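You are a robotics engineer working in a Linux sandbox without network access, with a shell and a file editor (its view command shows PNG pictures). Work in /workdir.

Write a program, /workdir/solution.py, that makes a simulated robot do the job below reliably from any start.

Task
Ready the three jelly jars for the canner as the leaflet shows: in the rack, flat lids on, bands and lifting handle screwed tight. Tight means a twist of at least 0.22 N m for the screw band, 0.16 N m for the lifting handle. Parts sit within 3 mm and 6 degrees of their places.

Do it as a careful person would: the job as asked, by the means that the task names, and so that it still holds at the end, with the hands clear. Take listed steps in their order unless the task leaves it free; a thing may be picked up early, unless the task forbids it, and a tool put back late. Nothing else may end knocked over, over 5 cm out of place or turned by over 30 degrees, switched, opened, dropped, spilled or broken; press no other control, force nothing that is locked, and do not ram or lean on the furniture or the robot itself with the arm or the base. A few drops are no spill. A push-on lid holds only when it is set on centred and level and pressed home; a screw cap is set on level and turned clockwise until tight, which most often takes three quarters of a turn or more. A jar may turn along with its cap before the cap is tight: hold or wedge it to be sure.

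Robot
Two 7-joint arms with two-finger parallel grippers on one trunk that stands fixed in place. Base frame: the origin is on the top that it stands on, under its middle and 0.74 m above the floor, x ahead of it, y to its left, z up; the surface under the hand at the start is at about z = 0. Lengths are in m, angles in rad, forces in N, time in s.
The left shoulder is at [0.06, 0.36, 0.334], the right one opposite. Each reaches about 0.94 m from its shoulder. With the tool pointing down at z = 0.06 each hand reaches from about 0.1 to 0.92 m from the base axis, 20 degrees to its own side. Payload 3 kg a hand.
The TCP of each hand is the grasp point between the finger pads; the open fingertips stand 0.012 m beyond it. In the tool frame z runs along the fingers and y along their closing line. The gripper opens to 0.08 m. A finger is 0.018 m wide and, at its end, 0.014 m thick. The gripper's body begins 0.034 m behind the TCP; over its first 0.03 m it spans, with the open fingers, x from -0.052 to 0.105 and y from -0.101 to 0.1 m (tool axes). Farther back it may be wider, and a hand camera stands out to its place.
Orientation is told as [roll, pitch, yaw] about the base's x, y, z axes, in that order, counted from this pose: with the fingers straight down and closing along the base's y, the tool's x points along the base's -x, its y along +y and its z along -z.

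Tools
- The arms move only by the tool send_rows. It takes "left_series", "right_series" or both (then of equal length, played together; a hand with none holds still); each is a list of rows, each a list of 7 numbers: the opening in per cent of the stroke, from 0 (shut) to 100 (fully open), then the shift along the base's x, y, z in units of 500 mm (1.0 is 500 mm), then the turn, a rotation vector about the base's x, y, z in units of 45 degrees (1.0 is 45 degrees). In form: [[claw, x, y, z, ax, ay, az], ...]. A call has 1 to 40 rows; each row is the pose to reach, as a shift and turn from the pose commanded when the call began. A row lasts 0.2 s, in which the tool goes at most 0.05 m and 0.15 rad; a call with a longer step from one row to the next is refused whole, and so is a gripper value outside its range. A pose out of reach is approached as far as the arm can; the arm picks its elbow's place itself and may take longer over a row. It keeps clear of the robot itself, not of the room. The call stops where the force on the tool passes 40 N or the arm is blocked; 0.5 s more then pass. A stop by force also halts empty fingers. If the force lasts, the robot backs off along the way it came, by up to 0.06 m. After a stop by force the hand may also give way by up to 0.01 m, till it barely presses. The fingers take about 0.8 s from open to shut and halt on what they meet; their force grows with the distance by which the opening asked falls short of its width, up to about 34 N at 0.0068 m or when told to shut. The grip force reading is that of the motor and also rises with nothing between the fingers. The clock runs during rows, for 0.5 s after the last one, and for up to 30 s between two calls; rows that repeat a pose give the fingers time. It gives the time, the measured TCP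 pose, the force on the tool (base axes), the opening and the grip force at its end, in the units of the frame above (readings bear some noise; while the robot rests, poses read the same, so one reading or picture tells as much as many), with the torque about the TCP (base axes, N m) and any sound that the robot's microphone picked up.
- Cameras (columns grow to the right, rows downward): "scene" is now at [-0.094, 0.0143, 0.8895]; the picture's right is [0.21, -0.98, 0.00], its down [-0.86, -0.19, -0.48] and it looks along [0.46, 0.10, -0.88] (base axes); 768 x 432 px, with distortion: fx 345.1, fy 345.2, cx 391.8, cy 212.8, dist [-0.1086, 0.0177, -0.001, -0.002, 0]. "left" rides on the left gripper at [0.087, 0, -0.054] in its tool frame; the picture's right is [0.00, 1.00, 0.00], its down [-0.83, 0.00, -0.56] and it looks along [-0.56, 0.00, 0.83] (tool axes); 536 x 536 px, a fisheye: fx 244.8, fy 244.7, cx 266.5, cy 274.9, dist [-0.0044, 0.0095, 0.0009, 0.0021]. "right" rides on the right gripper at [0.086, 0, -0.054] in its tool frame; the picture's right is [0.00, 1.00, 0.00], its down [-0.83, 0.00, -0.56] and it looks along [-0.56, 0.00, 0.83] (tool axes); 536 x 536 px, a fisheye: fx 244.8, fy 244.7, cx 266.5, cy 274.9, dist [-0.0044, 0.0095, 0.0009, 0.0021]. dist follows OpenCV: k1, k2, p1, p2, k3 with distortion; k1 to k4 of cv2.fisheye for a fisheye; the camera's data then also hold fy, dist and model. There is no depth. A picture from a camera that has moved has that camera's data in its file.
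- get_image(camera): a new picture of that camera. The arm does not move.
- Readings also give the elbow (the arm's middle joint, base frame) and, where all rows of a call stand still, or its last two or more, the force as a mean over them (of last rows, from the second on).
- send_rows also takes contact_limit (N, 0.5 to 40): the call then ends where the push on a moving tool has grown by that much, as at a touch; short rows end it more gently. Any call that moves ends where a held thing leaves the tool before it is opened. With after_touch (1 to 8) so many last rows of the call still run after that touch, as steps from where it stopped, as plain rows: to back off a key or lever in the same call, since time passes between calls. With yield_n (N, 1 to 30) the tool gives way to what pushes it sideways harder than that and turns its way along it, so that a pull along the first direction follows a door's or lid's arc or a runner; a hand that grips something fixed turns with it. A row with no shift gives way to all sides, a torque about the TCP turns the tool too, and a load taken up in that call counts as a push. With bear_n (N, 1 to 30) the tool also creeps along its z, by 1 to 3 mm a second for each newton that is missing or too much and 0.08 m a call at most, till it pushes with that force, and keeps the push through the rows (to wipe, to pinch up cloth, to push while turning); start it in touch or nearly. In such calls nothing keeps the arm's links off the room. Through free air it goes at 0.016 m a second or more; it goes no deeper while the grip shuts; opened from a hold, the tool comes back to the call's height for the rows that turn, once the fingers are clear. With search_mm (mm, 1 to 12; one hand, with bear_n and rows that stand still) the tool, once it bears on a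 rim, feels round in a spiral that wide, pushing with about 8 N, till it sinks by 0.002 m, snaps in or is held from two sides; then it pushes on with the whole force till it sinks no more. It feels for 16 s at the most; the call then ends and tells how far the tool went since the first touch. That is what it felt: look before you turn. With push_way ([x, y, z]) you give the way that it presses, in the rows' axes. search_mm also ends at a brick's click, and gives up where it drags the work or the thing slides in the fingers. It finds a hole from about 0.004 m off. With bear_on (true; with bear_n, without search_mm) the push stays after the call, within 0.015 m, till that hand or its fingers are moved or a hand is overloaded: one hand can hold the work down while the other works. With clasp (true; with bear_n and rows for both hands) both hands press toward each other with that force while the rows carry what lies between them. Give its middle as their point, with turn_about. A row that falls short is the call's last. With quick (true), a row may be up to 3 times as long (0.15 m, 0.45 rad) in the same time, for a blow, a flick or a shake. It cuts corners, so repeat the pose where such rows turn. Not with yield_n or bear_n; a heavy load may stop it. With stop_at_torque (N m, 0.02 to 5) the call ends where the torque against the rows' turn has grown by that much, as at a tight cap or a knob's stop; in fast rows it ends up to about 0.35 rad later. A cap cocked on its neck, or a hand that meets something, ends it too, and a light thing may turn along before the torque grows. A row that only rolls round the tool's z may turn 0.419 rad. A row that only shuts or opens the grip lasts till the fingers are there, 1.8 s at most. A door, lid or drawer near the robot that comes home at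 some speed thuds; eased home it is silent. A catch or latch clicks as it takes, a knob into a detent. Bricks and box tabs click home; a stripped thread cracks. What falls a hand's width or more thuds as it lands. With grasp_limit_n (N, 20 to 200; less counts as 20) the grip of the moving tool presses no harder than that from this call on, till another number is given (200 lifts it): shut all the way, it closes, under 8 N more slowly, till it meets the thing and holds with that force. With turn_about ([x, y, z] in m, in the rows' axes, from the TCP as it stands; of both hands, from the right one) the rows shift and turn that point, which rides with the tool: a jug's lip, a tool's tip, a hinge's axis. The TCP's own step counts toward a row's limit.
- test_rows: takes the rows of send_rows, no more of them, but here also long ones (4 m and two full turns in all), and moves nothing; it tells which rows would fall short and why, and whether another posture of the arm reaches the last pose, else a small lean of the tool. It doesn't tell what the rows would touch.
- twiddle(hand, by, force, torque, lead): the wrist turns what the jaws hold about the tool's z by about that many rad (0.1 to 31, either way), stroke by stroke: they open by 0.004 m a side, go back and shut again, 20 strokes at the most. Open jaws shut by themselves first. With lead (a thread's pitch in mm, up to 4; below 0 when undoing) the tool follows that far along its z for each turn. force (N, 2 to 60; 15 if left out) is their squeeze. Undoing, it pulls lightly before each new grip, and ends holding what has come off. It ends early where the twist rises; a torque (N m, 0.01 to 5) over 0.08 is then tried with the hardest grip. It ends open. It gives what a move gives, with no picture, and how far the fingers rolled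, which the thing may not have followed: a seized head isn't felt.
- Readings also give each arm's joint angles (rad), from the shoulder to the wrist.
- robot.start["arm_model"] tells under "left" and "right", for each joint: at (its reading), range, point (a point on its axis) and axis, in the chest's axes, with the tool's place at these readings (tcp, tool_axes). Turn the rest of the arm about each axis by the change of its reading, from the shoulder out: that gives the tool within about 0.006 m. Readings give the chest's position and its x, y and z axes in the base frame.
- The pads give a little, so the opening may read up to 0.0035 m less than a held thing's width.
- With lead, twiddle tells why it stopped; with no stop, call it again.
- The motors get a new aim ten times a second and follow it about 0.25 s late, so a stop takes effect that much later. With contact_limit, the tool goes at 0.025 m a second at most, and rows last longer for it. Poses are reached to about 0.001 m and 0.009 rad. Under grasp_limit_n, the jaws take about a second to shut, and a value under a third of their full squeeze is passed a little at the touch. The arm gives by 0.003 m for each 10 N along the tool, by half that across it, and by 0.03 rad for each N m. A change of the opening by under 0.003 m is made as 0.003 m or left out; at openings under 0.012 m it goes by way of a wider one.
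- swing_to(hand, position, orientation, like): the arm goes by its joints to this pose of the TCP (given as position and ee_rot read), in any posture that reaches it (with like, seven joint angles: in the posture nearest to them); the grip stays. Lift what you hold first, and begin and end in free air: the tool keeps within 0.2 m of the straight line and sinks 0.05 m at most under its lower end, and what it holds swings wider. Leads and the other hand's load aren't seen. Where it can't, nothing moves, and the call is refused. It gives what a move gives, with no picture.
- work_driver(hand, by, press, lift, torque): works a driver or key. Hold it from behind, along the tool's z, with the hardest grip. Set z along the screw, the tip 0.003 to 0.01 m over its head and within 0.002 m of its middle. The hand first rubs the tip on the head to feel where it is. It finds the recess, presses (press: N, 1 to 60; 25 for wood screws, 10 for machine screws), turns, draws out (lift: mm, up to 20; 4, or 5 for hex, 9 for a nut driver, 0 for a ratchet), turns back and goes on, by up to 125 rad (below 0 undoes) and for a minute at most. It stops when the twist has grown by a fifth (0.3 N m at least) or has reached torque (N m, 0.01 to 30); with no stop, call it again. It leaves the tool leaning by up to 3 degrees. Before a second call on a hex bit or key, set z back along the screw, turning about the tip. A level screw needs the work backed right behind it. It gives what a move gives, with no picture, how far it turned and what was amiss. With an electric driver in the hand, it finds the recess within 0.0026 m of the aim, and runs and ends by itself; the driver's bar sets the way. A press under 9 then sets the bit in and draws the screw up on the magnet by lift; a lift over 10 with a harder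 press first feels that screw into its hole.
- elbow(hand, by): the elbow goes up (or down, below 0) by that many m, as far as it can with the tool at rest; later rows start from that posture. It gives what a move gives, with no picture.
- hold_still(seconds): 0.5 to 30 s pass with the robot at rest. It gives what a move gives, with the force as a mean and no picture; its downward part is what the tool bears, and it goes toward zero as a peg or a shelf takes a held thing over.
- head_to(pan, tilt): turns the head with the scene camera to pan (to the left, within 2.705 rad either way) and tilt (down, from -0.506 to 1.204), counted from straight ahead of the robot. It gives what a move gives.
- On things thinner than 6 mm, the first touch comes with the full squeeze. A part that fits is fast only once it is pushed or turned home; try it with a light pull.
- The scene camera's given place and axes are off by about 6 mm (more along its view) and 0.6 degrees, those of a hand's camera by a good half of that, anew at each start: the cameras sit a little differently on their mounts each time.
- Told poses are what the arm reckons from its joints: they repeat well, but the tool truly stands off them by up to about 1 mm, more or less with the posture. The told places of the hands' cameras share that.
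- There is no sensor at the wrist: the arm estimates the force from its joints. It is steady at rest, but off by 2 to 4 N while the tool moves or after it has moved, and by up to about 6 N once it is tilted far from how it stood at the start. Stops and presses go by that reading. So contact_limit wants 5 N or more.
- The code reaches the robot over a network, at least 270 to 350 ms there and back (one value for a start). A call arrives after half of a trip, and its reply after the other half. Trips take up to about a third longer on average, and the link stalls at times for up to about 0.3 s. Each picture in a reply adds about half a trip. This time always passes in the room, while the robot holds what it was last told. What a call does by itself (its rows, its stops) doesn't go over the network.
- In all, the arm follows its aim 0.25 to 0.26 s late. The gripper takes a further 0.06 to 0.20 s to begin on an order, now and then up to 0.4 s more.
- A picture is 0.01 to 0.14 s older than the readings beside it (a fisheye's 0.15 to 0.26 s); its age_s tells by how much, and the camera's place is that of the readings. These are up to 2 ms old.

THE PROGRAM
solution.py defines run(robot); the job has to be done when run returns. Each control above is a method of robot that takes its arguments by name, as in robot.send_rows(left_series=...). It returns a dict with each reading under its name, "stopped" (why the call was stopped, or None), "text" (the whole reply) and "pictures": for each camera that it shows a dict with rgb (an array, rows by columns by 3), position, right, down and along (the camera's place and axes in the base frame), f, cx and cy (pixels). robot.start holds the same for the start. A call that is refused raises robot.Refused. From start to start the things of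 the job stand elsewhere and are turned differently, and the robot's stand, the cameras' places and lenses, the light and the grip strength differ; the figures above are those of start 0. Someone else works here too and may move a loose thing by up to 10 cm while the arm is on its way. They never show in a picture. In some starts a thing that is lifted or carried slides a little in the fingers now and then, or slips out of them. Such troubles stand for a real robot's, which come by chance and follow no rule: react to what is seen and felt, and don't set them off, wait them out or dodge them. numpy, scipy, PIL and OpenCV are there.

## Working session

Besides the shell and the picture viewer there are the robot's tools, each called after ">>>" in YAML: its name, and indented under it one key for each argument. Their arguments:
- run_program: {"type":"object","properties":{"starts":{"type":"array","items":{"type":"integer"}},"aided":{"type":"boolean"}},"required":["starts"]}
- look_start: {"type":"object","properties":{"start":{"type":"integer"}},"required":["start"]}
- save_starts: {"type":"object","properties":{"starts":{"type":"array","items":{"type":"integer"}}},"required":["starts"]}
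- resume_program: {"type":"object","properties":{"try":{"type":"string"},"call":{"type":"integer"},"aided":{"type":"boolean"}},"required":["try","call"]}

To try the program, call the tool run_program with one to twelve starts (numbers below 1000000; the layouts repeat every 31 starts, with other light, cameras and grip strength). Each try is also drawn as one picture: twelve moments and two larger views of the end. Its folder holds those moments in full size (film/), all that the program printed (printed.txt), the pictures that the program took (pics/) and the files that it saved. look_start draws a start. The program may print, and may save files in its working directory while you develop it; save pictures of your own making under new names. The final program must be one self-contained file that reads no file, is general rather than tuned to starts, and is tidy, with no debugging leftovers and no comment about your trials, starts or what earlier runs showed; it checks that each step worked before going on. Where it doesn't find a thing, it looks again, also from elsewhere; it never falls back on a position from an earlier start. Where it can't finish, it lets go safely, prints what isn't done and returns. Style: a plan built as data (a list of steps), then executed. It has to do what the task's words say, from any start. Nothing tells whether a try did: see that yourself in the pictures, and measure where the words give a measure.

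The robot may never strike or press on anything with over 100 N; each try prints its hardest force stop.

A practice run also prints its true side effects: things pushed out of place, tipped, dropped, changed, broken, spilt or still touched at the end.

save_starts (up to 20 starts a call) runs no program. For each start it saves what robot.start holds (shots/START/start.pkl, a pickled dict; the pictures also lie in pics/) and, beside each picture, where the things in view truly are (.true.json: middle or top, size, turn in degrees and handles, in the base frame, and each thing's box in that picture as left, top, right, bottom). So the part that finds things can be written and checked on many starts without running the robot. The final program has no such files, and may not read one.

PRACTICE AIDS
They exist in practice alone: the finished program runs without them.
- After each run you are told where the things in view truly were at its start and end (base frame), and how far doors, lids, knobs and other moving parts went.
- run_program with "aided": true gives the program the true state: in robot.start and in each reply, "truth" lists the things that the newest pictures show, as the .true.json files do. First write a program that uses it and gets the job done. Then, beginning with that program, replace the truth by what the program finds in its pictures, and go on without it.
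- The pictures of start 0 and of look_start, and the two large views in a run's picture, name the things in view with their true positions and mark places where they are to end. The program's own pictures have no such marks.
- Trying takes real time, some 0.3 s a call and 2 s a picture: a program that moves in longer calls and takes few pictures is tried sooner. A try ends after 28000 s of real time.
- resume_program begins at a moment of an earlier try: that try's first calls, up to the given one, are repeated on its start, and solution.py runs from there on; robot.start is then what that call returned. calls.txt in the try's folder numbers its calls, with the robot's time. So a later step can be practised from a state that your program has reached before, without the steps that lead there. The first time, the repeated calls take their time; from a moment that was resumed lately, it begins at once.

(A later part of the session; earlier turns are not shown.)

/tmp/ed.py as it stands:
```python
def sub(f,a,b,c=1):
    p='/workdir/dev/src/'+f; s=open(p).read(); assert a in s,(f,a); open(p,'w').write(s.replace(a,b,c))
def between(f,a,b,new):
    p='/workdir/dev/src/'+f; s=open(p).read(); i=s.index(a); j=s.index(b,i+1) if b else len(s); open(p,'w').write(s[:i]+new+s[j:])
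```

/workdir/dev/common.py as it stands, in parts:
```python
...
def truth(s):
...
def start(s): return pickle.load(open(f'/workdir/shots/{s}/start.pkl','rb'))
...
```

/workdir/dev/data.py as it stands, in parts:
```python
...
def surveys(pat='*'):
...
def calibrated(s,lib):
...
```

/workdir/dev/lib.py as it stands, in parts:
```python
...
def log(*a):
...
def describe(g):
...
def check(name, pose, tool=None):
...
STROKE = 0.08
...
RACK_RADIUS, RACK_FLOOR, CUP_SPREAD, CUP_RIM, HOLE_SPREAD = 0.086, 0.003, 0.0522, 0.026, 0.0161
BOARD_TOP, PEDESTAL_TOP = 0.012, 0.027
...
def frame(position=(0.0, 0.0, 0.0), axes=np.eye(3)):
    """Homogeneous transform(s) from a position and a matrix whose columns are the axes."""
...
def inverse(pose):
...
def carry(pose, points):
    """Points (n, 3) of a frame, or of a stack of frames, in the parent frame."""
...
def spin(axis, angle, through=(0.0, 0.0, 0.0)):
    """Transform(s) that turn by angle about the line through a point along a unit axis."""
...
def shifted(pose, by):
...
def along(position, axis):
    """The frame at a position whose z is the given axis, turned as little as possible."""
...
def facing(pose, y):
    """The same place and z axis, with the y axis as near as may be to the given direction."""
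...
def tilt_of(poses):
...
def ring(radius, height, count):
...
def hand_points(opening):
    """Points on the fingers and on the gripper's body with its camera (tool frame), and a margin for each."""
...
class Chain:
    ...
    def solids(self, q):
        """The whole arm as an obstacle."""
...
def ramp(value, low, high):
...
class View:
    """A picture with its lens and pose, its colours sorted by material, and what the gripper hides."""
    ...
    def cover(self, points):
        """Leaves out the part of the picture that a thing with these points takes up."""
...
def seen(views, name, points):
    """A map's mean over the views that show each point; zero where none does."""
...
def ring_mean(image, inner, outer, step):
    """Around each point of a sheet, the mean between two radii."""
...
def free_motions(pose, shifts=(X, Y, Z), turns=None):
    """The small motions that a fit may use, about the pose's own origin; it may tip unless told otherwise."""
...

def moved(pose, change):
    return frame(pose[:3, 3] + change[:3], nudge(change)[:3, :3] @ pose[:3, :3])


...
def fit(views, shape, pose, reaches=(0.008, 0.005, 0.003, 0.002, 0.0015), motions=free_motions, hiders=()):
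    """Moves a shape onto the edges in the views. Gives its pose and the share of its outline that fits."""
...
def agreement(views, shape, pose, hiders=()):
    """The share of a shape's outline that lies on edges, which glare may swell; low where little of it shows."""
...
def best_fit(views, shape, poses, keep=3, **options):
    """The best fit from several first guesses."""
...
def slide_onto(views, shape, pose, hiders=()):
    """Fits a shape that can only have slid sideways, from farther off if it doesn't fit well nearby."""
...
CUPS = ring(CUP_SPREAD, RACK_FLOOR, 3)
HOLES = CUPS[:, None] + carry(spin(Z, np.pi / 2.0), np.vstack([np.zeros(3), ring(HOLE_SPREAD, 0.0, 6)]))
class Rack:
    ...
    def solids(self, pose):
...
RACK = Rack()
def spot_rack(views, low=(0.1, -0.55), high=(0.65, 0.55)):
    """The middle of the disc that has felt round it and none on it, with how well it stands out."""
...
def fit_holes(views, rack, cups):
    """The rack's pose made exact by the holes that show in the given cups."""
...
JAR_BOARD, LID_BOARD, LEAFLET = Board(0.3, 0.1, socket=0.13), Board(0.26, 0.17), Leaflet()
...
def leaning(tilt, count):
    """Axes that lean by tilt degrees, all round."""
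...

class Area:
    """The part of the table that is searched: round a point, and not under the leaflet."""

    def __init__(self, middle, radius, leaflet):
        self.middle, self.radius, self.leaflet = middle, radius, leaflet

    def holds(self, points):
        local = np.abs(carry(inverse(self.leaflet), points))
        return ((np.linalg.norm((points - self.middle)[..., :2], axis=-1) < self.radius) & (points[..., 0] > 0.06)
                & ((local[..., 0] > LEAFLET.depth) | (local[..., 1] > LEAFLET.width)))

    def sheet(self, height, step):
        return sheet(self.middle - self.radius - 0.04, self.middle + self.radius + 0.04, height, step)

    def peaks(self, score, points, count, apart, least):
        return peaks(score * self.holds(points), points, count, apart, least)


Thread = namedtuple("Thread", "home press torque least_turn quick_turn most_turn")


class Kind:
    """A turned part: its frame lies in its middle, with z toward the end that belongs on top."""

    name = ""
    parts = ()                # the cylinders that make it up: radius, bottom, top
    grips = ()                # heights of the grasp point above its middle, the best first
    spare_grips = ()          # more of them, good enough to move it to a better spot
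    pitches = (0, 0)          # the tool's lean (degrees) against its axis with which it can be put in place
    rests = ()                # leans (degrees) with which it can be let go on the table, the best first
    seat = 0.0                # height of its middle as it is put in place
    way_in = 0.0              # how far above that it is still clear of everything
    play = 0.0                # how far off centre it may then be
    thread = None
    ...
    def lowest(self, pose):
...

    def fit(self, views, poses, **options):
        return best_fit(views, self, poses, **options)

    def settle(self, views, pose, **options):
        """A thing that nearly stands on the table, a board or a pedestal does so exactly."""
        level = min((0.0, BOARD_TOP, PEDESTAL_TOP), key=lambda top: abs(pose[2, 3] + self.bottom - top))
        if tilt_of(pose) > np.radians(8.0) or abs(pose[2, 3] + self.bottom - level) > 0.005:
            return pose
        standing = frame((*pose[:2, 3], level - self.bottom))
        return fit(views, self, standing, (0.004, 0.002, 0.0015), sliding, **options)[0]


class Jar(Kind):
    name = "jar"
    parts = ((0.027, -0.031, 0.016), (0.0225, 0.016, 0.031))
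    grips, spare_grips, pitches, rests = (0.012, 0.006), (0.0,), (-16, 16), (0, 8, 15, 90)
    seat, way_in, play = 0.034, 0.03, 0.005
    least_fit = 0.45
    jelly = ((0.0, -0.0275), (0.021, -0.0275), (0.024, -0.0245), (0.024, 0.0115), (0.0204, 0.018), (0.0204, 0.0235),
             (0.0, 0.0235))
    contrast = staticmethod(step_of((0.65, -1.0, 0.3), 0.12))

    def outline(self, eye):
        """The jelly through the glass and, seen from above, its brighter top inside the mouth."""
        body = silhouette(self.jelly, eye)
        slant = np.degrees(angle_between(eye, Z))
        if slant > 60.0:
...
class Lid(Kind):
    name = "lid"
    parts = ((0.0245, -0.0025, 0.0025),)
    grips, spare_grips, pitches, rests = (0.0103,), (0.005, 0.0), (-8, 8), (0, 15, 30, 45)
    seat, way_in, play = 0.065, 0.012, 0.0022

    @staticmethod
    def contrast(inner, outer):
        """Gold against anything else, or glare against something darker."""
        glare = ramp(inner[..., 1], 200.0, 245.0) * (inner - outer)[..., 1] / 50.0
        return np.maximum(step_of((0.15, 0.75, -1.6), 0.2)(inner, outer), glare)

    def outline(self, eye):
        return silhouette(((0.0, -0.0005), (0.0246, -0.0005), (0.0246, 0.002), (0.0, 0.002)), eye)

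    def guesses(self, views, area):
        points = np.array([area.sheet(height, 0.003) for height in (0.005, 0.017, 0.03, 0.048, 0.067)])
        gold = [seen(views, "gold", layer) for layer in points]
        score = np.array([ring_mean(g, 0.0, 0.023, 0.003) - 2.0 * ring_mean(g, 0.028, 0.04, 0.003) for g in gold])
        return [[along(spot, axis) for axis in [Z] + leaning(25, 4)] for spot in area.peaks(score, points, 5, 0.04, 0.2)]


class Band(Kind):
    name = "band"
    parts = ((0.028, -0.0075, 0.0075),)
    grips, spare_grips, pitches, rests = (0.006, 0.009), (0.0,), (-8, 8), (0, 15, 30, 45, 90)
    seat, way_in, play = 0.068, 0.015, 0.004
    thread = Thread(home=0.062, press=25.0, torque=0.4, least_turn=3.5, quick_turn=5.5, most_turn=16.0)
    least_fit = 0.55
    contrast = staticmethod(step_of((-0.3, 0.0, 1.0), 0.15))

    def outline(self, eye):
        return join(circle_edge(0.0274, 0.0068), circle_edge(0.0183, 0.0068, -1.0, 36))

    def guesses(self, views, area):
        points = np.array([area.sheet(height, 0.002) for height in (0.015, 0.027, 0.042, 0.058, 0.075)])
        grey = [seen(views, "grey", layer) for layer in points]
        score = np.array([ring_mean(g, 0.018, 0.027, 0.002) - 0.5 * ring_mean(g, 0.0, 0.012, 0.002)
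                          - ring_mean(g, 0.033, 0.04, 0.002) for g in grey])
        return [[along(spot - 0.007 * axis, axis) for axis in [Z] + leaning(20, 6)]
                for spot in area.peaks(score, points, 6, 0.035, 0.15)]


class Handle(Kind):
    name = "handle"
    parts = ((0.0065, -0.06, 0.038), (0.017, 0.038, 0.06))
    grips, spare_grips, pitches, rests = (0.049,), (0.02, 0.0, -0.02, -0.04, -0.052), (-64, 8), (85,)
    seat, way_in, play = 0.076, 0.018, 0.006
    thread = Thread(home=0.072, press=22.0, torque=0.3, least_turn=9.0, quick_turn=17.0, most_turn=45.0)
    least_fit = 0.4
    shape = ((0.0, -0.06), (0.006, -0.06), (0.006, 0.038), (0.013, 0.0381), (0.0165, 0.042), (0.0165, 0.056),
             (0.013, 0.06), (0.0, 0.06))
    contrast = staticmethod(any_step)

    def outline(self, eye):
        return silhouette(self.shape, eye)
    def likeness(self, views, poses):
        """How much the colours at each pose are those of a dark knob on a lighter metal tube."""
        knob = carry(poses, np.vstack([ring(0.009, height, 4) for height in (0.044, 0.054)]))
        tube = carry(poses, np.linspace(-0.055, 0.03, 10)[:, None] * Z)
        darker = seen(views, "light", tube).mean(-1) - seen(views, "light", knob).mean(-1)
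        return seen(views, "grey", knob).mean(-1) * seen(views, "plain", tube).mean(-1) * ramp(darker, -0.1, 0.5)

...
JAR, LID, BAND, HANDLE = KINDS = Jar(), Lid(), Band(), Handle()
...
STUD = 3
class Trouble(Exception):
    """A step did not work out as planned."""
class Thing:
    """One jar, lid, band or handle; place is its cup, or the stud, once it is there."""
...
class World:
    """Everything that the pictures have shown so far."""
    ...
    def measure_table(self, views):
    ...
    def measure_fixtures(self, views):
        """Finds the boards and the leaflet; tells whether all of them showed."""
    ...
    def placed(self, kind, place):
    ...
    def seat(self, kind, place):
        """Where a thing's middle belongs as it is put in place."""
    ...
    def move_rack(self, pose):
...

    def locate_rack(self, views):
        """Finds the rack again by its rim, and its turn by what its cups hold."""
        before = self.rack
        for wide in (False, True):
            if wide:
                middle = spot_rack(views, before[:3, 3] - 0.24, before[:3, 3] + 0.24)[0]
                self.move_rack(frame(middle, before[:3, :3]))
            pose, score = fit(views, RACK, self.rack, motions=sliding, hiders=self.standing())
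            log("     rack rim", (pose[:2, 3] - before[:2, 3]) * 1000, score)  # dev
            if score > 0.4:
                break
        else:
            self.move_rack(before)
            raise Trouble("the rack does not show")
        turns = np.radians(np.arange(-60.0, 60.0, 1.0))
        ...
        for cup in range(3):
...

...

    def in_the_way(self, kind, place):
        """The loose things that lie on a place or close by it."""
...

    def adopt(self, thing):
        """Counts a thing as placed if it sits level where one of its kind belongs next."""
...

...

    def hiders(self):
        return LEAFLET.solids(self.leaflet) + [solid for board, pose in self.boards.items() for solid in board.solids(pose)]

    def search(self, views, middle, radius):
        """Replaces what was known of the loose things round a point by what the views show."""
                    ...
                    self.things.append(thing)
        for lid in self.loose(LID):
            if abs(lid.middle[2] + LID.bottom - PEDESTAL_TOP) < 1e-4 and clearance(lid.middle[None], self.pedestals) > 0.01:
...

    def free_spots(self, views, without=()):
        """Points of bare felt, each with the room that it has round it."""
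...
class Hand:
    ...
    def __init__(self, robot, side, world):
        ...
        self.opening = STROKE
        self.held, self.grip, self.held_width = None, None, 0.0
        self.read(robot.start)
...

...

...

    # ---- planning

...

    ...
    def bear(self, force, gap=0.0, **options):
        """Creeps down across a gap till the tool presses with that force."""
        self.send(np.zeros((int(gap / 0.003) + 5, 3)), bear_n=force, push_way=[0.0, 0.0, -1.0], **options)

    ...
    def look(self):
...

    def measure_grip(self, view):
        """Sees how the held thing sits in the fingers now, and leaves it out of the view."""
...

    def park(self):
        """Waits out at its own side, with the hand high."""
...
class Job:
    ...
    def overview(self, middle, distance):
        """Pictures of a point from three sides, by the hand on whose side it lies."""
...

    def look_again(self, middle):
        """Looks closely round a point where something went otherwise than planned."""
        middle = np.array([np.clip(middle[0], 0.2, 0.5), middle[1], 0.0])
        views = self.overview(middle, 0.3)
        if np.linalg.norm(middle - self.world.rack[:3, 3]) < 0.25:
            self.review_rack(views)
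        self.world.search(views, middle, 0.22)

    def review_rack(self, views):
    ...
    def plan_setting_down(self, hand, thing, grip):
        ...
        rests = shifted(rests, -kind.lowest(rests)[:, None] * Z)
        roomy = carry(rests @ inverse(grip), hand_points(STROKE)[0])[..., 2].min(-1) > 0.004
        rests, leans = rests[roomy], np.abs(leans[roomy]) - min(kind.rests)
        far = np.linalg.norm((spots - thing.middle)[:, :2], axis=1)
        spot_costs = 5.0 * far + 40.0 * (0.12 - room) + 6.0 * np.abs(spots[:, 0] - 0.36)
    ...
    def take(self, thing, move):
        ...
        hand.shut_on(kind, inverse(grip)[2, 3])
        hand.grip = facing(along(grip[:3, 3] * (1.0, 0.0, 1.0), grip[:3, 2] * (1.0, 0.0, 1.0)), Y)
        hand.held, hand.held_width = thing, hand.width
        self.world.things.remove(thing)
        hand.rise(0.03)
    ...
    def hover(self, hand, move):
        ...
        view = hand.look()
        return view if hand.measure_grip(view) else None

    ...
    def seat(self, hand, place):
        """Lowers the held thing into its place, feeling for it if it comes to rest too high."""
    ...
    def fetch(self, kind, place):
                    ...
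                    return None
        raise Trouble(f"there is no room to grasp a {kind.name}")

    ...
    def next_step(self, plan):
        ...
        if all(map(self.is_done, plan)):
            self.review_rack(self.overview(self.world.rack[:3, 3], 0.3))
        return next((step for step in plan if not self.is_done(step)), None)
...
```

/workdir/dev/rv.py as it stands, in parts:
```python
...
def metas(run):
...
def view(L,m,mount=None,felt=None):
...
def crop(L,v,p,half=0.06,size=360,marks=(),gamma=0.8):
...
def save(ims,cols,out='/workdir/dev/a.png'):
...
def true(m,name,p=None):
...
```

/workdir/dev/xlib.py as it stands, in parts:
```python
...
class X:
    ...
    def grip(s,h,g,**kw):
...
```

```bash
cd /workdir; cat > /tmp/e1.py <<'EOF'
from ed import *
# ---- things
between('36_things.py','class Area:','Thread = ','''class Area:
    """The part of the table that is searched: round a point, and not under the leaflet."""

    def __init__(self, middle, radius, leaflet, rack):
        self.middle, self.radius, self.leaflet, self.rack = middle, radius, leaflet, rack

    def holds(self, points):
        local = np.abs(carry(inverse(self.leaflet), points))
        return ((np.linalg.norm((points - self.middle)[..., :2], axis=-1) < self.radius) & (points[..., 0] > 0.09)
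                & ((local[..., 0] > LEAFLET.depth) | (local[..., 1] > LEAFLET.width)))

    def clear_of_rack(self, points):
        return (np.linalg.norm((points - self.rack[:3, 3])[..., :2], axis=-1) > RACK_RADIUS) | (points[..., 2] > 0.06)

    def sheet(self, height, step):
        return sheet(self.middle - self.radius - 0.04, self.middle + self.radius + 0.04, height, step)

    def peaks(self, score, points, count, apart, least):
        return peaks(score * self.holds(points), points, count, apart, least)


''')
between('36_things.py','    def settle(','class Jar','''    def settle(self, views, pose, hiders):
        """A thing that nearly stands on the table, a board or a pedestal does so exactly, if that fits as well."""
        level = min((0.0, BOARD_TOP, PEDESTAL_TOP), key=lambda top: abs(pose[2, 3] + self.bottom - top))
        tilt, off = np.degrees(tilt_of(pose)), abs(pose[2, 3] + self.bottom - level)
        if tilt > 16.0 or off > 0.007:
            return pose
        standing, score = fit(views, self, frame((*pose[:2, 3], level - self.bottom)), (0.004, 0.002, 0.0015), sliding, hiders)
        return standing if tilt < 7.0 and off < 0.005 or score > agreement(views, self, pose, hiders) - 0.06 else pose


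''')
sub('36_things.py','seat, way_in, play = 0.034, 0.03, 0.005','seat, way_in, play = 0.034, 0.03, 0.012')
sub('36_things.py','seat, way_in, play = 0.065, 0.012, 0.0022','seat, way_in, play = 0.065, 0.008, 0.0024')
sub('36_things.py','least_fit = 0.4\n','least_fit = 0.45\n')
between('36_things.py','        return seen(views, "grey", knob)','    def fit(self, views, poses, **options):\n        pose, score','''        metal = 1.0 - seen(views, "felt", tube).mean(-1)
        return seen(views, "grey", knob).mean(-1) * metal * ramp(darker, -0.1, 0.5)

    def guesses(self, views, area):
        found = []
        for height, axes in ((0.024, leaning(81, 90)), (0.088, leaning(85, 90)), (0.121, [Z])):
            points = area.sheet(height, 0.003)
            light = seen(views, "light", points)
            darker = ramp(ring_mean(light, 0.019, 0.03, 0.003) - ring_mean(light, 0.0, 0.012, 0.003), -0.3, 0.5)
            knobs = ring_mean(seen(views, "grey", points), 0.0, 0.013, 0.003) * darker * area.clear_of_rack(points)
            for knob in area.peaks(knobs, points, 6 if height < 0.05 else 2, 0.025, 0.2):
                poses = np.array([along(knob - 0.049 * axis, axis) for axis in axes])
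                tubes = [seen(views, "plain", carry(poses, np.linspace(-0.055, 0.03, 10)[:, None] * Z)
                              + aside * np.cross(Z, axes)[:, None]).mean(-1) for aside in (0.0, -0.014, 0.014)]
                score = self.likeness(views, poses) * (0.3 + tubes[0] - 0.4 * (tubes[1] + tubes[2]))
                if score.max() > 0.1:
                    found.append([shifted(poses[np.argmax(score)], rise * Z) for rise in (0.0, -0.006, 0.006)])
        return found

''')
# ---- world
between('40_world.py','    def locate_rack','    def in_the_way','''    def cup_colours(self, views, racks, cup):
        """How much of a cup's mouth shows jelly, and how much a lid, for each pose of the rack."""
        return [seen(views, name, carry(racks, CUPS[cup] + ring(0.015, height, 16))).mean(-1)
                for name, height in (("jelly", 0.0545), ("gold", 0.064))]

    def locate_rack(self, views):
        """Finds the rack again by its rim, and its turn by what its cups hold."""
        before = self.rack
        for wide in (False, True):
            if wide:
                middle = spot_rack(views, before[:3, 3] - 0.24, before[:3, 3] + 0.24)[0]
                self.move_rack(frame(middle, before[:3, :3]))
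            pose, score = fit(views, RACK, self.rack, motions=sliding, hiders=self.standing())
            log("     rack rim", (pose[:2, 3] - before[:2, 3]) * 1000, score)  # dev
            if score > 0.4:
                break
        else:
            self.move_rack(before)
            raise Trouble("the rack does not show")
        turns = np.radians(np.arange(-60.0, 60.0, 1.0))
        poses, score = pose @ spin(Z, turns), -0.7 * np.abs(turns)
        for cup in range(3):
            if self.placed(JAR, cup):
                score += np.maximum(*self.cup_colours(views, poses, cup))
            else:
                light = [seen(views, "light", carry(poses, (HOLES[cup][:, None] + ring(radius, 0.0, 4)).reshape(-1, 3)))
                         for radius in (0.0015, 0.0055)]
                score += np.clip(3.0 * (light[1] - light[0]) * (np.minimum(*light) > 0.0), -1.0, 1.0).mean(-1)
        log("     rack turn", np.degrees(turns[np.argmax(score)]), score.max())  # dev
        pose = poses[np.argmax(score)]
        empty = [cup for cup in range(3) if not self.placed(JAR, cup)]
        self.move_rack(fit_holes(views, pose, empty) if empty else pose)
        check("rack", self.rack)  # dev

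    def hiders_of(self, thing):
        """What may hide part of a placed thing."""
        own = [other for other in self.stack(thing.place) if KINDS.index(other.kind) <= KINDS.index(thing.kind)]
        return RACK.solids(self.rack)[2:] + [
            solid for other in self.things if other not in own for solid in other.kind.solids(other.pose)]

    def locate_stack(self, views, cup):
        """Finds the top of what stands in a cup exactly; tells whether it is there."""
        stack = self.stack(cup)
        top = stack[-1]
        pose, score = slide_onto(views, top.kind, top.pose, self.hiders_of(top))
        log("     stack", cup, top.kind.name, (pose[:2, 3] - top.middle[:2]) * 1000, score)  # dev
        check(top.kind.name, pose)  # dev
        if score < 0.8 * top.kind.least_fit:
            return False
        for thing in stack:
            thing.pose = frame((*pose[:2, 3], thing.middle[2]))
        return True

    def still_placed(self, thing, views):
        """Whether the views show a placed thing sitting level on what is under it; its place is made exact."""
        kind, hiders = thing.kind, self.hiders_of(thing)
        level, score = slide_onto(views, kind, thing.pose, hiders)
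        tipped, tipped_score = fit(views, kind, level, (0.004, 0.003, 0.002, 0.0015), tipping, hiders)
        off = level[:2, 3] - self.seat(kind, thing.place)[:2]
        log("     placed?", kind.name, "off", off * 1000, "moved", (level[:2, 3] - thing.middle[:2]) * 1000, "score %.2f tipped %.2f tilt %.1f" % (score, tipped_score, np.degrees(tilt_of(tipped))))  # dev
        check(kind.name, level)  # dev
        askew = tilt_of(tipped) > np.radians(4.0) and tipped_score > score + 0.12
        if askew or score < 0.8 * kind.least_fit or np.linalg.norm(off) > kind.play:
            return False
        for each in self.stack(thing.place) if kind is BAND else [thing]:
            each.pose = frame((*level[:2, 3], each.middle[2]))
        return True

    def review_rack(self, views):
        """Whatever no longer shows in its place is no longer counted as being there."""
        self.locate_rack(views)
        for cup in range(3):
            jelly, gold = self.cup_colours(views, self.rack, cup)
            log("     cup", cup, jelly, gold)  # dev
            for thing in self.stack(cup)[::-1]:
                shows = {JAR: jelly + gold > 0.3, LID: gold > 0.5 * jelly + 0.15}.get(thing.kind, True)
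                if shows and (self.locate_stack(views, cup) or thing.kind is not BAND):
                    break
                self.things.remove(thing)
        for handle in self.stack(STUD):
            if not self.still_placed(handle, views):
                self.things.remove(handle)

''')
between('40_world.py','    def adopt','    def hiders(','''    def adopt(self, thing, views):
        """Counts a thing as placed if it sits level where one of its kind belongs next."""
        kind, pose = thing.kind, thing.pose
        for place in [STUD] if kind is HANDLE else range(3):
            off = thing.middle - self.seat(kind, place)
            if len(self.stack(place)) == KINDS.index(kind) % STUD and np.linalg.norm(off) < 0.015 and tilt_of(pose) < 0.3:
                screwed = kind.thread and thing.middle[2] < (kind.seat + kind.thread.home) / 2.0
                thing.place, thing.pose = place, frame((*pose[:2, 3], kind.thread.home if screwed else kind.seat))
                if self.still_placed(thing, views):
                    return True
                thing.place, thing.pose = None, pose
        return False

    # ---- loose things

    def refine(self, thing, view):
        """Makes a loose thing's pose exact by a close view."""
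        kind, views = thing.kind, thing.views[-4:] + [view]
        hiders = self.hiders() + [
            solid for other in self.things if other is not thing for solid in other.kind.solids(other.pose)]
        near = slide_onto([view], kind, thing.pose, hiders)[0]
        pose = kind.settle(views, best_fit(views, kind, [thing.pose, near], hiders=hiders)[0], hiders)
        exact, score = fit([view], kind, pose, (0.003, 0.002, 0.0015), sliding, hiders)
        log("     near", kind.name, (near[:2, 3] - thing.middle[:2]) * 1000, (pose[:3, 3] - thing.middle) * 1000, (exact - pose)[:2, 3] * 1000, "%.2f" % score)  # dev
        if score < 0.75 * kind.least_fit or np.linalg.norm(exact - pose) > 0.003:
            raise Trouble(f"the {kind.name} is not where it was seen")
        thing.pose, thing.views = exact, views
        check(kind.name, thing.pose)  # dev

''')
between('40_world.py','    def search(','        for lid in self.loose','''    def unmoved(self, thing, views):
        pose, score = fit(views, thing.kind, thing.pose, (0.005, 0.003, 0.002), sliding, self.hiders())
        return score > thing.kind.least_fit and np.linalg.norm(pose[:3, 3] - thing.middle) < 0.003

    def search(self, views, middle, radius):
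        """Brings what is known of the loose things round a point up to date; one at that point is measured anew."""
        area, hiders = Area(middle, radius, self.leaflet, self.rack), self.hiders()
        old = [thing for thing in self.things if thing.place is None and area.holds(thing.middle[None])[0]
               and not (np.linalg.norm((thing.middle - middle)[:2]) > 0.03 and self.unmoved(thing, views))]
        self.things = [thing for thing in self.things if thing not in old]
        for kind in KINDS:
            guesses = kind.guesses(views, area) + [[thing.pose] for thing in old if thing.kind is kind]
            for pose, score in sorted((kind.fit(views, poses, hiders=hiders) for poses in guesses), key=lambda f: -f[1]):
                rivals = [thing for thing in self.things if thing.kind is kind]
                apart = min((np.linalg.norm(thing.middle - pose[:3, 3]) for thing in rivals), default=1.0)
                log("   found", kind.name, pose[:3, 3], "tilt %.0f" % np.degrees(tilt_of(pose)), "%.2f" % score, "apart %.3f" % apart)  # dev
                if score < kind.least_fit or kind.lowest(pose) < -0.007 or apart < 0.025:
                    continue
                if len(rivals) == kind.count:
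                    stale = [thing for thing in rivals if thing.place is None and not self.unmoved(thing, views)]
                    if not stale or score < kind.least_fit + 0.1:
                        continue
                    self.things.remove(min(stale, key=lambda thing: np.linalg.norm(thing.middle - pose[:3, 3])))
                thing = Thing(kind, pose, views)
                self.things.append(thing)
                if not self.adopt(thing, views):
                    thing.pose = kind.settle(views, pose, hiders)
                check(kind.name, thing.pose)  # dev
''')
sub('32_fit.py','''def moved(''','''def tipping(pose):
    return free_motions(pose, (X, Y))


def moved(''')
sub('36_things.py','''    name = ""
''','''    name, count = "", 3
''')
sub('36_things.py','''    name = "handle"
''','''    name, count = "handle", 1
''')
# ---- hand
sub('50_hand.py','self.held, self.grip, self.held_width = None, None, 0.0','self.held, self.held_width = None, 0.0\n        self.grip = self.sighted_grip = None')
sub('50_hand.py','int(gap / 0.003) + 5','int(gap / 0.0016) + 5')
between('50_hand.py','    def measure_grip','    def park','''    def sight_held(self, view, grips):
        """The held thing's pose in the tool frame as the camera sees it, and how well that fits."""
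        kind, axes = self.held.kind, self.pose[:3, :3].T
        tips = lambda pose: (axes[1], np.cross(axes[1], pose[:3, 2])) if kind in (LID, BAND) else (axes[1],)
        pose, score = best_fit([view], kind, self.pose @ grips, motions=lambda pose: free_motions(pose, axes, tips(pose)))
        return inverse(self.pose) @ pose, score

    def hold(self, thing, grip):
        """Notes how a thing sits in the fingers, and how it looks there."""
        self.held, self.held_width, self.grip = thing, self.width, grip
        self.sighted_grip, score = self.sight_held(self.look(), [grip])
        log("     hold", describe(grip), "sighted", describe(self.sighted_grip), "%.2f" % score)  # dev
        check(thing.kind.name + " by touch", self.pose @ self.grip, self.pose)  # dev
        if score < 0.7 * thing.kind.least_fit:
            self.sighted_grip = grip

    def follow_slip(self, view):
        """Sees whether the held thing has slid in the fingers, and leaves it out of the view. Tells if it shows."""
        kind, down = self.held.kind, -self.pose[2, :3]
        stays = agreement([view], kind, self.pose @ self.sighted_grip)
        sighted, score = self.sight_held(view, [shifted(spin(Y, np.radians(pitch)) @ self.sighted_grip, sag * down)
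                                                for pitch in (0.0, -9.0, 9.0) for sag in (0.0, 0.007)])
        log("     grip", kind.name, "was", describe(self.sighted_grip), "%.2f" % stays, "now", describe(sighted), "%.2f" % score)  # dev
        check(kind.name + " by touch", self.pose @ self.grip, self.pose)  # dev
        if score > max(stays + 0.2, 0.7 * kind.least_fit):
            slid = facing(sighted, Y) @ inverse(facing(self.sighted_grip, Y))
            self.grip, self.sighted_grip = slid @ self.grip, sighted
            check(kind.name + " after SLIP", self.pose @ self.grip, self.pose)  # dev
        view.cover(carry(self.pose @ self.grip, kind.points()))
        return score > 0.7 * kind.least_fit

''')
# ---- job
between('60_job.py','    def look_again','    # ---- planning','''    def look_again(self, middle):
        """Looks closely round a point where something went otherwise than planned."""
        views = self.overview(np.array([np.clip(middle[0], 0.2, 0.5), middle[1], 0.0]), 0.3)
        if np.linalg.norm(middle - self.world.rack[:3, 3]) < 0.25:
            self.world.review_rack(views)
        self.world.search(views, middle * (1.0, 1.0, 0.0), 0.22)

''')
sub('60_job.py','self.review_rack(self.overview','self.world.review_rack(self.overview')
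sub('60_job.py','hand.measure_grip(view)','hand.follow_slip(view)')
sub('60_job.py','''        hand.grip = facing(along(grip[:3, 3] * (1.0, 0.0, 1.0), grip[:3, 2] * (1.0, 0.0, 1.0)), Y)
        hand.held, hand.held_width = thing, hand.width
''','''        hand.hold(thing, facing(along(grip[:3, 3] * (1.0, 0.0, 1.0), grip[:3, 2] * (1.0, 0.0, 1.0)), Y))
''')
sub('60_job.py','''        roomy = carry(rests @ inverse(grip), hand_points(STROKE)[0])[..., 2].min(-1) > 0.004
        rests, leans = rests[roomy], np.abs(leans[roomy]) - min(kind.rests)
''','''        drop = np.maximum(0.003 - carry(rests @ inverse(grip), hand_points(STROKE)[0])[..., 2].min(-1), 0.0)
        rests, leans = shifted(rests, drop[:, None] * Z)[drop < 0.006], np.abs(leans[drop < 0.006]) - min(kind.rests)
''')
sub('60_job.py','''        raise Trouble(f"there is no room to grasp a {kind.name}")''','''        self.doubt = (blockers or things)[0].middle
        raise Trouble(f"there is no room to grasp a {kind.name}")''')
sub('36_things.py','seat, way_in, play = 0.068, 0.015, 0.004','seat, way_in, play = 0.068, 0.015, 0.008')
sub('36_things.py','seat, way_in, play = 0.076, 0.018, 0.006','seat, way_in, play = 0.076, 0.018, 0.01')
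EOF
cd /tmp && python3 e1.py && cd /workdir && python3 dev/build.py dev/lib.py && cat > /tmp/a.py <<'EOF'
import sys; sys.path.insert(0,'/workdir/dev')
from rv import *; import lib as L, time
from common import start
import pickle
for run,s in (('019_start0',0),('019_start6',6)):
    M=metas(run); ns=sorted(M); V=[view(L,M[n]) for n in ns[4:7]+ns[11:14]]
    L._T['truth']=M[ns[5]]['truth']+M[ns[12]]['truth']
    W=L.World(L.View(start(s)['pictures']['scene'])); W.rack=L.frame(np.array(true(M[ns[0]],'rack')[0]['centre'])*(1,1,0))
    t=time.time(); W.measure_fixtures(V)
    for o,v in ((1,V[:3]),(-1,V[3:])): W.search(v,np.array([0.35,W.rack[1,3]+0.23*o,0]),0.31)
    print(time.time()-t,[(t.kind.name,t.middle.round(3)) for t in W.things])
    print(len(W.free_spots(V)[0]))
EOF
python3 /tmp/a.py; grep "found handle\|ERR" /tmp/log.txt | cut -c1-110
```

```text
6.091248273849487 [('jar', array([0.191, 0.353, 0.031])), ('jar', array([0.419, 0.275, 0.043])), ('jar', array([0.323, 0.295, 0.043])), ('handle', array([0.496, 0.271, 0.072])), ('lid', array([ 0.437, -0.113,  0.03 ])), ('lid', array([ 0.26 , -0.117,  0.03 ])), ('lid', array([ 0.347, -0.114,  0.03 ])), ('band', array([ 0.473, -0.187,  0.02 ])), ('band', array([ 0.223, -0.203,  0.02 ])), ('band', array([ 0.321, -0.211,  0.02 ]))]
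114
6.517771005630493 [('jar', array([0.465, 0.336, 0.039])), ('jar', array([0.215, 0.465, 0.031])), ('jar', array([0.33 , 0.411, 0.043])), ('handle', array([0.497, 0.515, 0.016])), ('lid', array([ 0.265, -0.006,  0.03 ])), ('lid', array([ 0.441, -0.013,  0.03 ])), ('lid', array([ 0.353, -0.01 ,  0.03 ])), ('band', array([ 0.482, -0.139,  0.014])), ('band', array([ 0.239, -0.139,  0.015])), ('band', array([ 0.35 , -0.096,  0.02 ]))]
95
       ERR jar [-0.9  1.3  0. ] tilt 0.0 true 0 [0.192, 0.352, 0.031] -110.0
       ERR jar [-0.   0.5  0. ] tilt 0.0 true 0 [0.419, 0.275, 0.043] -93.0
       ERR jar [-0.1 -0.1  0. ] tilt 0.0 true 0 [0.323, 0.295, 0.043] -170.0
   found handle [0.4963 0.2708 0.071 ] tilt 1 0.65 apart 1.000
       ERR handle [-0.8 -0.2  0. ] tilt 0.0 true 0 [0.497, 0.271, 0.072] -93.0
   found handle [0.6261 0.3237 0.0006] tilt 78 0.49 apart 0.157
   found handle [0.4222 0.0799 0.0207] tilt 70 0.42 apart 0.211
   found handle [0.3099 0.1407 0.0131] tilt 75 0.38 apart 0.235
   found handle [0.0553 0.4394 0.0144] tilt 75 0.37 apart 0.476
   found handle [0.3896 0.1776 0.0941] tilt 88 0.34 apart 0.143
   found handle [0.5504 0.2458 0.0108] tilt 84 0.33 apart 0.086
   found handle [0.0844 0.3424 0.0008] tilt 88 0.19 apart 0.424
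   found handle [0.3563 0.1161 0.0781] tilt 74 0.12 apart 0.209
       ERR lid [1.3 0.8 0.5] tilt 0.0 true 0 [0.436, -0.114, 0.029] -89.0
       ERR lid [-0.2 -0.3  0.5] tilt 0.0 true 0 [0.26, -0.117, 0.029] -89.0
       ERR lid [-0.7  1.8  0.5] tilt 0.0 true 0 [0.348, -0.116, 0.029] -89.0
       ERR band [ 0.1 -0.1 -0.5] tilt 0.0 true 0 [0.473, -0.187, 0.02] 169.0
       ERR band [-0.8 -0.9 -0.5] tilt 0.0 true 0 [0.224, -0.202, 0.02] -104.0
       ERR band [-0.2 -0.8 -0.5] tilt 0.0 true 0 [0.321, -0.21, 0.02] 9.0
   found handle [ 0.2158 -0.1608  0.0072] tilt 74 0.44 apart 0.519
   found handle [0.5672 0.0225 0.0927] tilt 92 0.43 apart 0.259
   found handle [ 0.057  -0.0466  0.0879] tilt 77 0.40 apart 0.542
   found handle [ 0.2688 -0.1981  0.0119] tilt 80 0.37 apart 0.525
   found handle [ 0.6222 -0.0957  0.0676] tilt 2 0.37 apart 0.388
   found handle [ 0.4383 -0.1578  0.0069] tilt 68 0.37 apart 0.437
   found handle [ 0.5584 -0.0455  0.0109] tilt 78 0.36 apart 0.328
   found handle [ 0.0599 -0.2841  0.0251] tilt 81 0.32 apart 0.707
   found handle [ 0.2851 -0.1792  0.0121] tilt 76 0.28 apart 0.501
       ERR jar [-0.1  0.   1. ] tilt 21.5 true 22 [0.465, 0.336, 0.038] -151.0
       ERR jar [-0.4  0.1  0. ] tilt 0.0 true 0 [0.215, 0.465, 0.031] -151.0
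       ERR jar [0.7 0.4 0. ] tilt 0.0 true 0 [0.329, 0.411, 0.043] 38.0
   found handle [0.4973 0.5154 0.0157] tilt 83 0.67 apart 1.000
       ERR handle [-1.7  0.4  3.7] tilt 82.9 true 85 [0.499, 0.515, 0.012] 93.0
   found handle [0.5378 0.3222 0.011 ] tilt 84 0.56 apart 0.197
   found handle [0.5548 0.3534 0.0175] tilt 78 0.46 apart 0.172
   found handle [0.4141 0.2462 0.082 ] tilt 81 0.40 apart 0.289
   found handle [0.3004 0.2402 0.0107] tilt 73 0.37 apart 0.338
   found handle [0.4251 0.1797 0.0259] tilt 74 0.36 apart 0.344
   found handle [0.297  0.44   0.0086] tilt 87 0.24 apart 0.214
   found handle [0.3955 0.2442 0.0776] tilt 88 0.17 apart 0.296
       ERR lid [-0.1  1.7  0.5] tilt 0.0 true 0 [0.265, -0.008, 0.029] -92.0
       ERR lid [0.4 1.1 0.5] tilt 0.0 true 0 [0.441, -0.014, 0.029] -92.0
       ERR lid [0.1 1.2 0.5] tilt 0.0 true 0 [0.353, -0.011, 0.029] -92.0
       ERR band [ 0.6  0.  -1.1] tilt 14.9 true 15 [0.481, -0.139, 0.015] 148.0
       ERR band [-0.8  0.8 -1. ] tilt 18.4 true 19 [0.24, -0.14, 0.016] 56.0
       ERR band [ 0.4  0.5 -0.5] tilt 0.0 true 0 [0.35, -0.097, 0.02] -92.0
   found handle [0.5396 0.1739 0.0108] tilt 81 0.70 apart 0.344
   found handle [ 0.4218 -0.1376  0.0117] tilt 84 0.58 apart 0.657
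   found handle [ 0.2248 -0.0958  0.0101] tilt 85 0.55 apart 0.669
   found handle [0.3413 0.1514 0.0794] tilt 90 0.44 apart 0.401
   found handle [0.2988 0.156  0.0922] tilt 80 0.41 apart 0.418
   found handle [0.4062 0.1201 0.0797] tilt 2 0.34 apart 0.411
   found handle [ 0.2978 -0.0925  0.0119] tilt 74 0.31 apart 0.640
   found handle [0.4189 0.2126 0.0178] tilt 78 0.30 apart 0.313
   found handle [0.356  0.1243 0.0204] tilt 80 0.30 apart 0.416
```

```bash
cd /workdir; cat dev/data.py | head -50; grep -h "lifting handle" -A0 /dev/null; python3 - <<'EOF'
import sys; sys.path.insert(0,'/workdir/dev')
from common import *
for s in range(31):
    T=truth(s); h=[t for t in T if 'handle' in t['name']]; r=[t for t in T if 'rack' in t['name']][0]
    print(s,[(t['centre'],t['yaw'],t['tilt']) for t in h],r['centre'][:2],end=' | ' if s%2==0 else '\n')
EOF
```

```text
import pickle,glob,numpy as np
def surveys(pat='*'):
    out={}
    for f in sorted(glob.glob(f'/workdir/runs/{pat}/survey.pkl')):
        out[int(f.split('_start')[1].split('/')[0])]=f
    return out
def get(s): return pickle.load(open(surveys()[s],'rb'))
import os
def calibrated(s,lib):
    import gc; gc.collect()
    D=get(s); t=np.array([t for t in D['truth'] if 'rack' in t['name']][0]['centre'])*[1,1,0]
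    f=f'/workdir/dev/cal{s}.pkl'
    if not os.path.exists(f):
        C={}
        for side in ('left','right'):
            R=[r for r in D['rec'] if r['tag']=='rack' and r['side']==side]
            M=lib.inverse(R[0]['tool'])@lib.camera_pose(R[0]['pic'])
            V=[lib.View(r['pic'],r['tool']@M,r['tool'],r['width']) for r in R]
            C[side]=(*lib.calibrate(V,M,t),np.median([v.felt for v in V],0))
        pickle.dump(C,open(f,'wb'))
    C=pickle.load(open(f,'rb'))
    for r in D['rec']:
        if r['side']!='scene': r['view']=lib.View(r['pic'],r['tool']@C[r['side']][0],r['tool'],r['width'],C[r['side']][2])
    D['cal']=C; D['T']=lambda n:sorted([t for t in D['truth'] if t['name'].endswith(n)],key=lambda t:t['centre'])
    return D
def show(rgb,gain=1.0): return (255*np.clip(rgb*gain/255,0,1)**.6)[...,::-1].astype(np.uint8).copy()
0 [([0.497, 0.271, 0.072], -93.0, 0)] [0.352, 0.09] | 1 [([0.524, 0.063, 0.013], 170.0, 85)] [0.352, -0.11]
2 [([0.317, 0.417, 0.024], -115.0, 85)] [0.352, 0.19] | 3 [([0.397, 0.431, 0.021], 32.0, 80)] [0.352, 0.19]
4 [([0.51, 0.444, 0.019], -60.0, 78)] [0.352, 0.19] | 5 [([0.454, 0.071, 0.019], -146.0, 78)] [0.352, -0.06]
6 [([0.499, 0.515, 0.012], 93.0, 85)] [0.352, 0.19] | 7 [([0.504, 0.251, 0.013], 65.0, 84)] [0.352, -0.01]
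8 [([0.451, 0.446, 0.019], -125.0, 92)] [0.352, 0.19] | 9 [([0.452, 0.081, 0.02], 136.0, 93)] [0.302, -0.06]
10 [([0.415, 0.437, 0.019], -137.0, 92)] [0.352, 0.19] | 11 [([0.499, 0.183, 0.019], -147.0, 93)] [0.352, -0.06]
12 [([0.216, 0.031, 0.019], 164.0, 78)] [0.352, -0.11] | 13 [([0.486, 0.132, 0.02], -128.0, 94)] [0.352, -0.11]
14 [([0.355, 0.443, 0.019], 156.0, 93)] [0.352, 0.19] | 15 [([0.387, 0.202, 0.012], 84.0, 85)] [0.352, -0.11]
16 [([0.501, 0.138, 0.02], 92.0, 94)] [0.352, -0.11] | 17 [([0.496, 0.428, 0.02], -137.0, 94)] [0.352, 0.19]
18 [([0.495, 0.131, 0.019], -143.0, 78)] [0.352, -0.01] | 19 [([0.43, 0.412, 0.023], 31.0, 83)] [0.352, 0.19]
20 [([0.462, 0.416, 0.019], -23.0, 90)] [0.352, 0.19] | 21 [([0.409, 0.086, 0.018], -74.0, 92)] [0.352, -0.06]
22 [([0.581, 0.16, 0.012], -178.0, 85)] [0.352, -0.11] | 23 [([0.499, 0.243, 0.019], 54.0, 92)] [0.352, -0.01]
24 [([0.361, 0.152, 0.019], -1.0, 78)] [0.352, -0.11] | 25 [([0.51, 0.455, 0.019], 30.0, 84)] [0.352, 0.19]
26 [([0.378, 0.133, 0.019], 135.0, 93)] [0.352, -0.11] | 27 [([0.315, 0.353, 0.021], -155.0, 81)] [0.352, 0.19]
28 [([0.418, 0.292, 0.012], 83.0, 85)] [0.352, -0.01] | 29 [([0.492, 0.082, 0.072], -90.0, 0)] [0.352, -0.11]
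30 [([0.495, 0.041, 0.02], -136.0, 78)] [0.352, -0.11] | 
```

```bash
cd /workdir; cat > dev/th.py <<'EOF'
"""handle candidates and their features"""
import sys; sys.path.insert(0,'/workdir/dev')
from rv import *; import lib as L, time, data
from common import start
def datasets(runs,old=True):
    for s in (data.surveys() if old else []):
        D=data.calibrated(s,L); tags=sorted({r['tag'] for r in D['rec']})
        R=[r for r in D['rec'] if r['tag'] not in('rack',) and r['side']!='scene']
        yield f'old{s}',s,[r['view'] for r in R if r['side']=='left'][:3],[r['view'] for r in R if r['side']=='right'][:3],D['truth']
    for run in runs:
        M=metas(run); ns=sorted(M); T=M[ns[5]]['truth']+M[ns[6]]['truth']+M[ns[4]]['truth']+M[ns[12]]['truth']+M[ns[0]]['truth']
        yield run,int(run.split('start')[1]),[view(L,M[n]) for n in ns[4:7]],[view(L,M[n]) for n in ns[11:14]],T
def world(s,A,B,T):
    W=L.World(L.View(start(s%31)['pictures']['scene'])); W.rack=L.frame(np.array([t for t in T if 'rack' in t['name']][0]['centre'])*(1,1,0))
    W.measure_table(A+B); W.measure_fixtures(A+B); return W
if __name__=='__main__':
    ims=[]
    for name,s,A,B,T in datasets(['019_start6']):
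        h=[t for t in T if 'handle' in t['name']][0]
        ims+=[crop(L,v,h['centre'],0.075,220,gamma=0.6) for v in A]
    save(ims,6)
EOF
python3 dev/th.py
```

```text
(no output)
```

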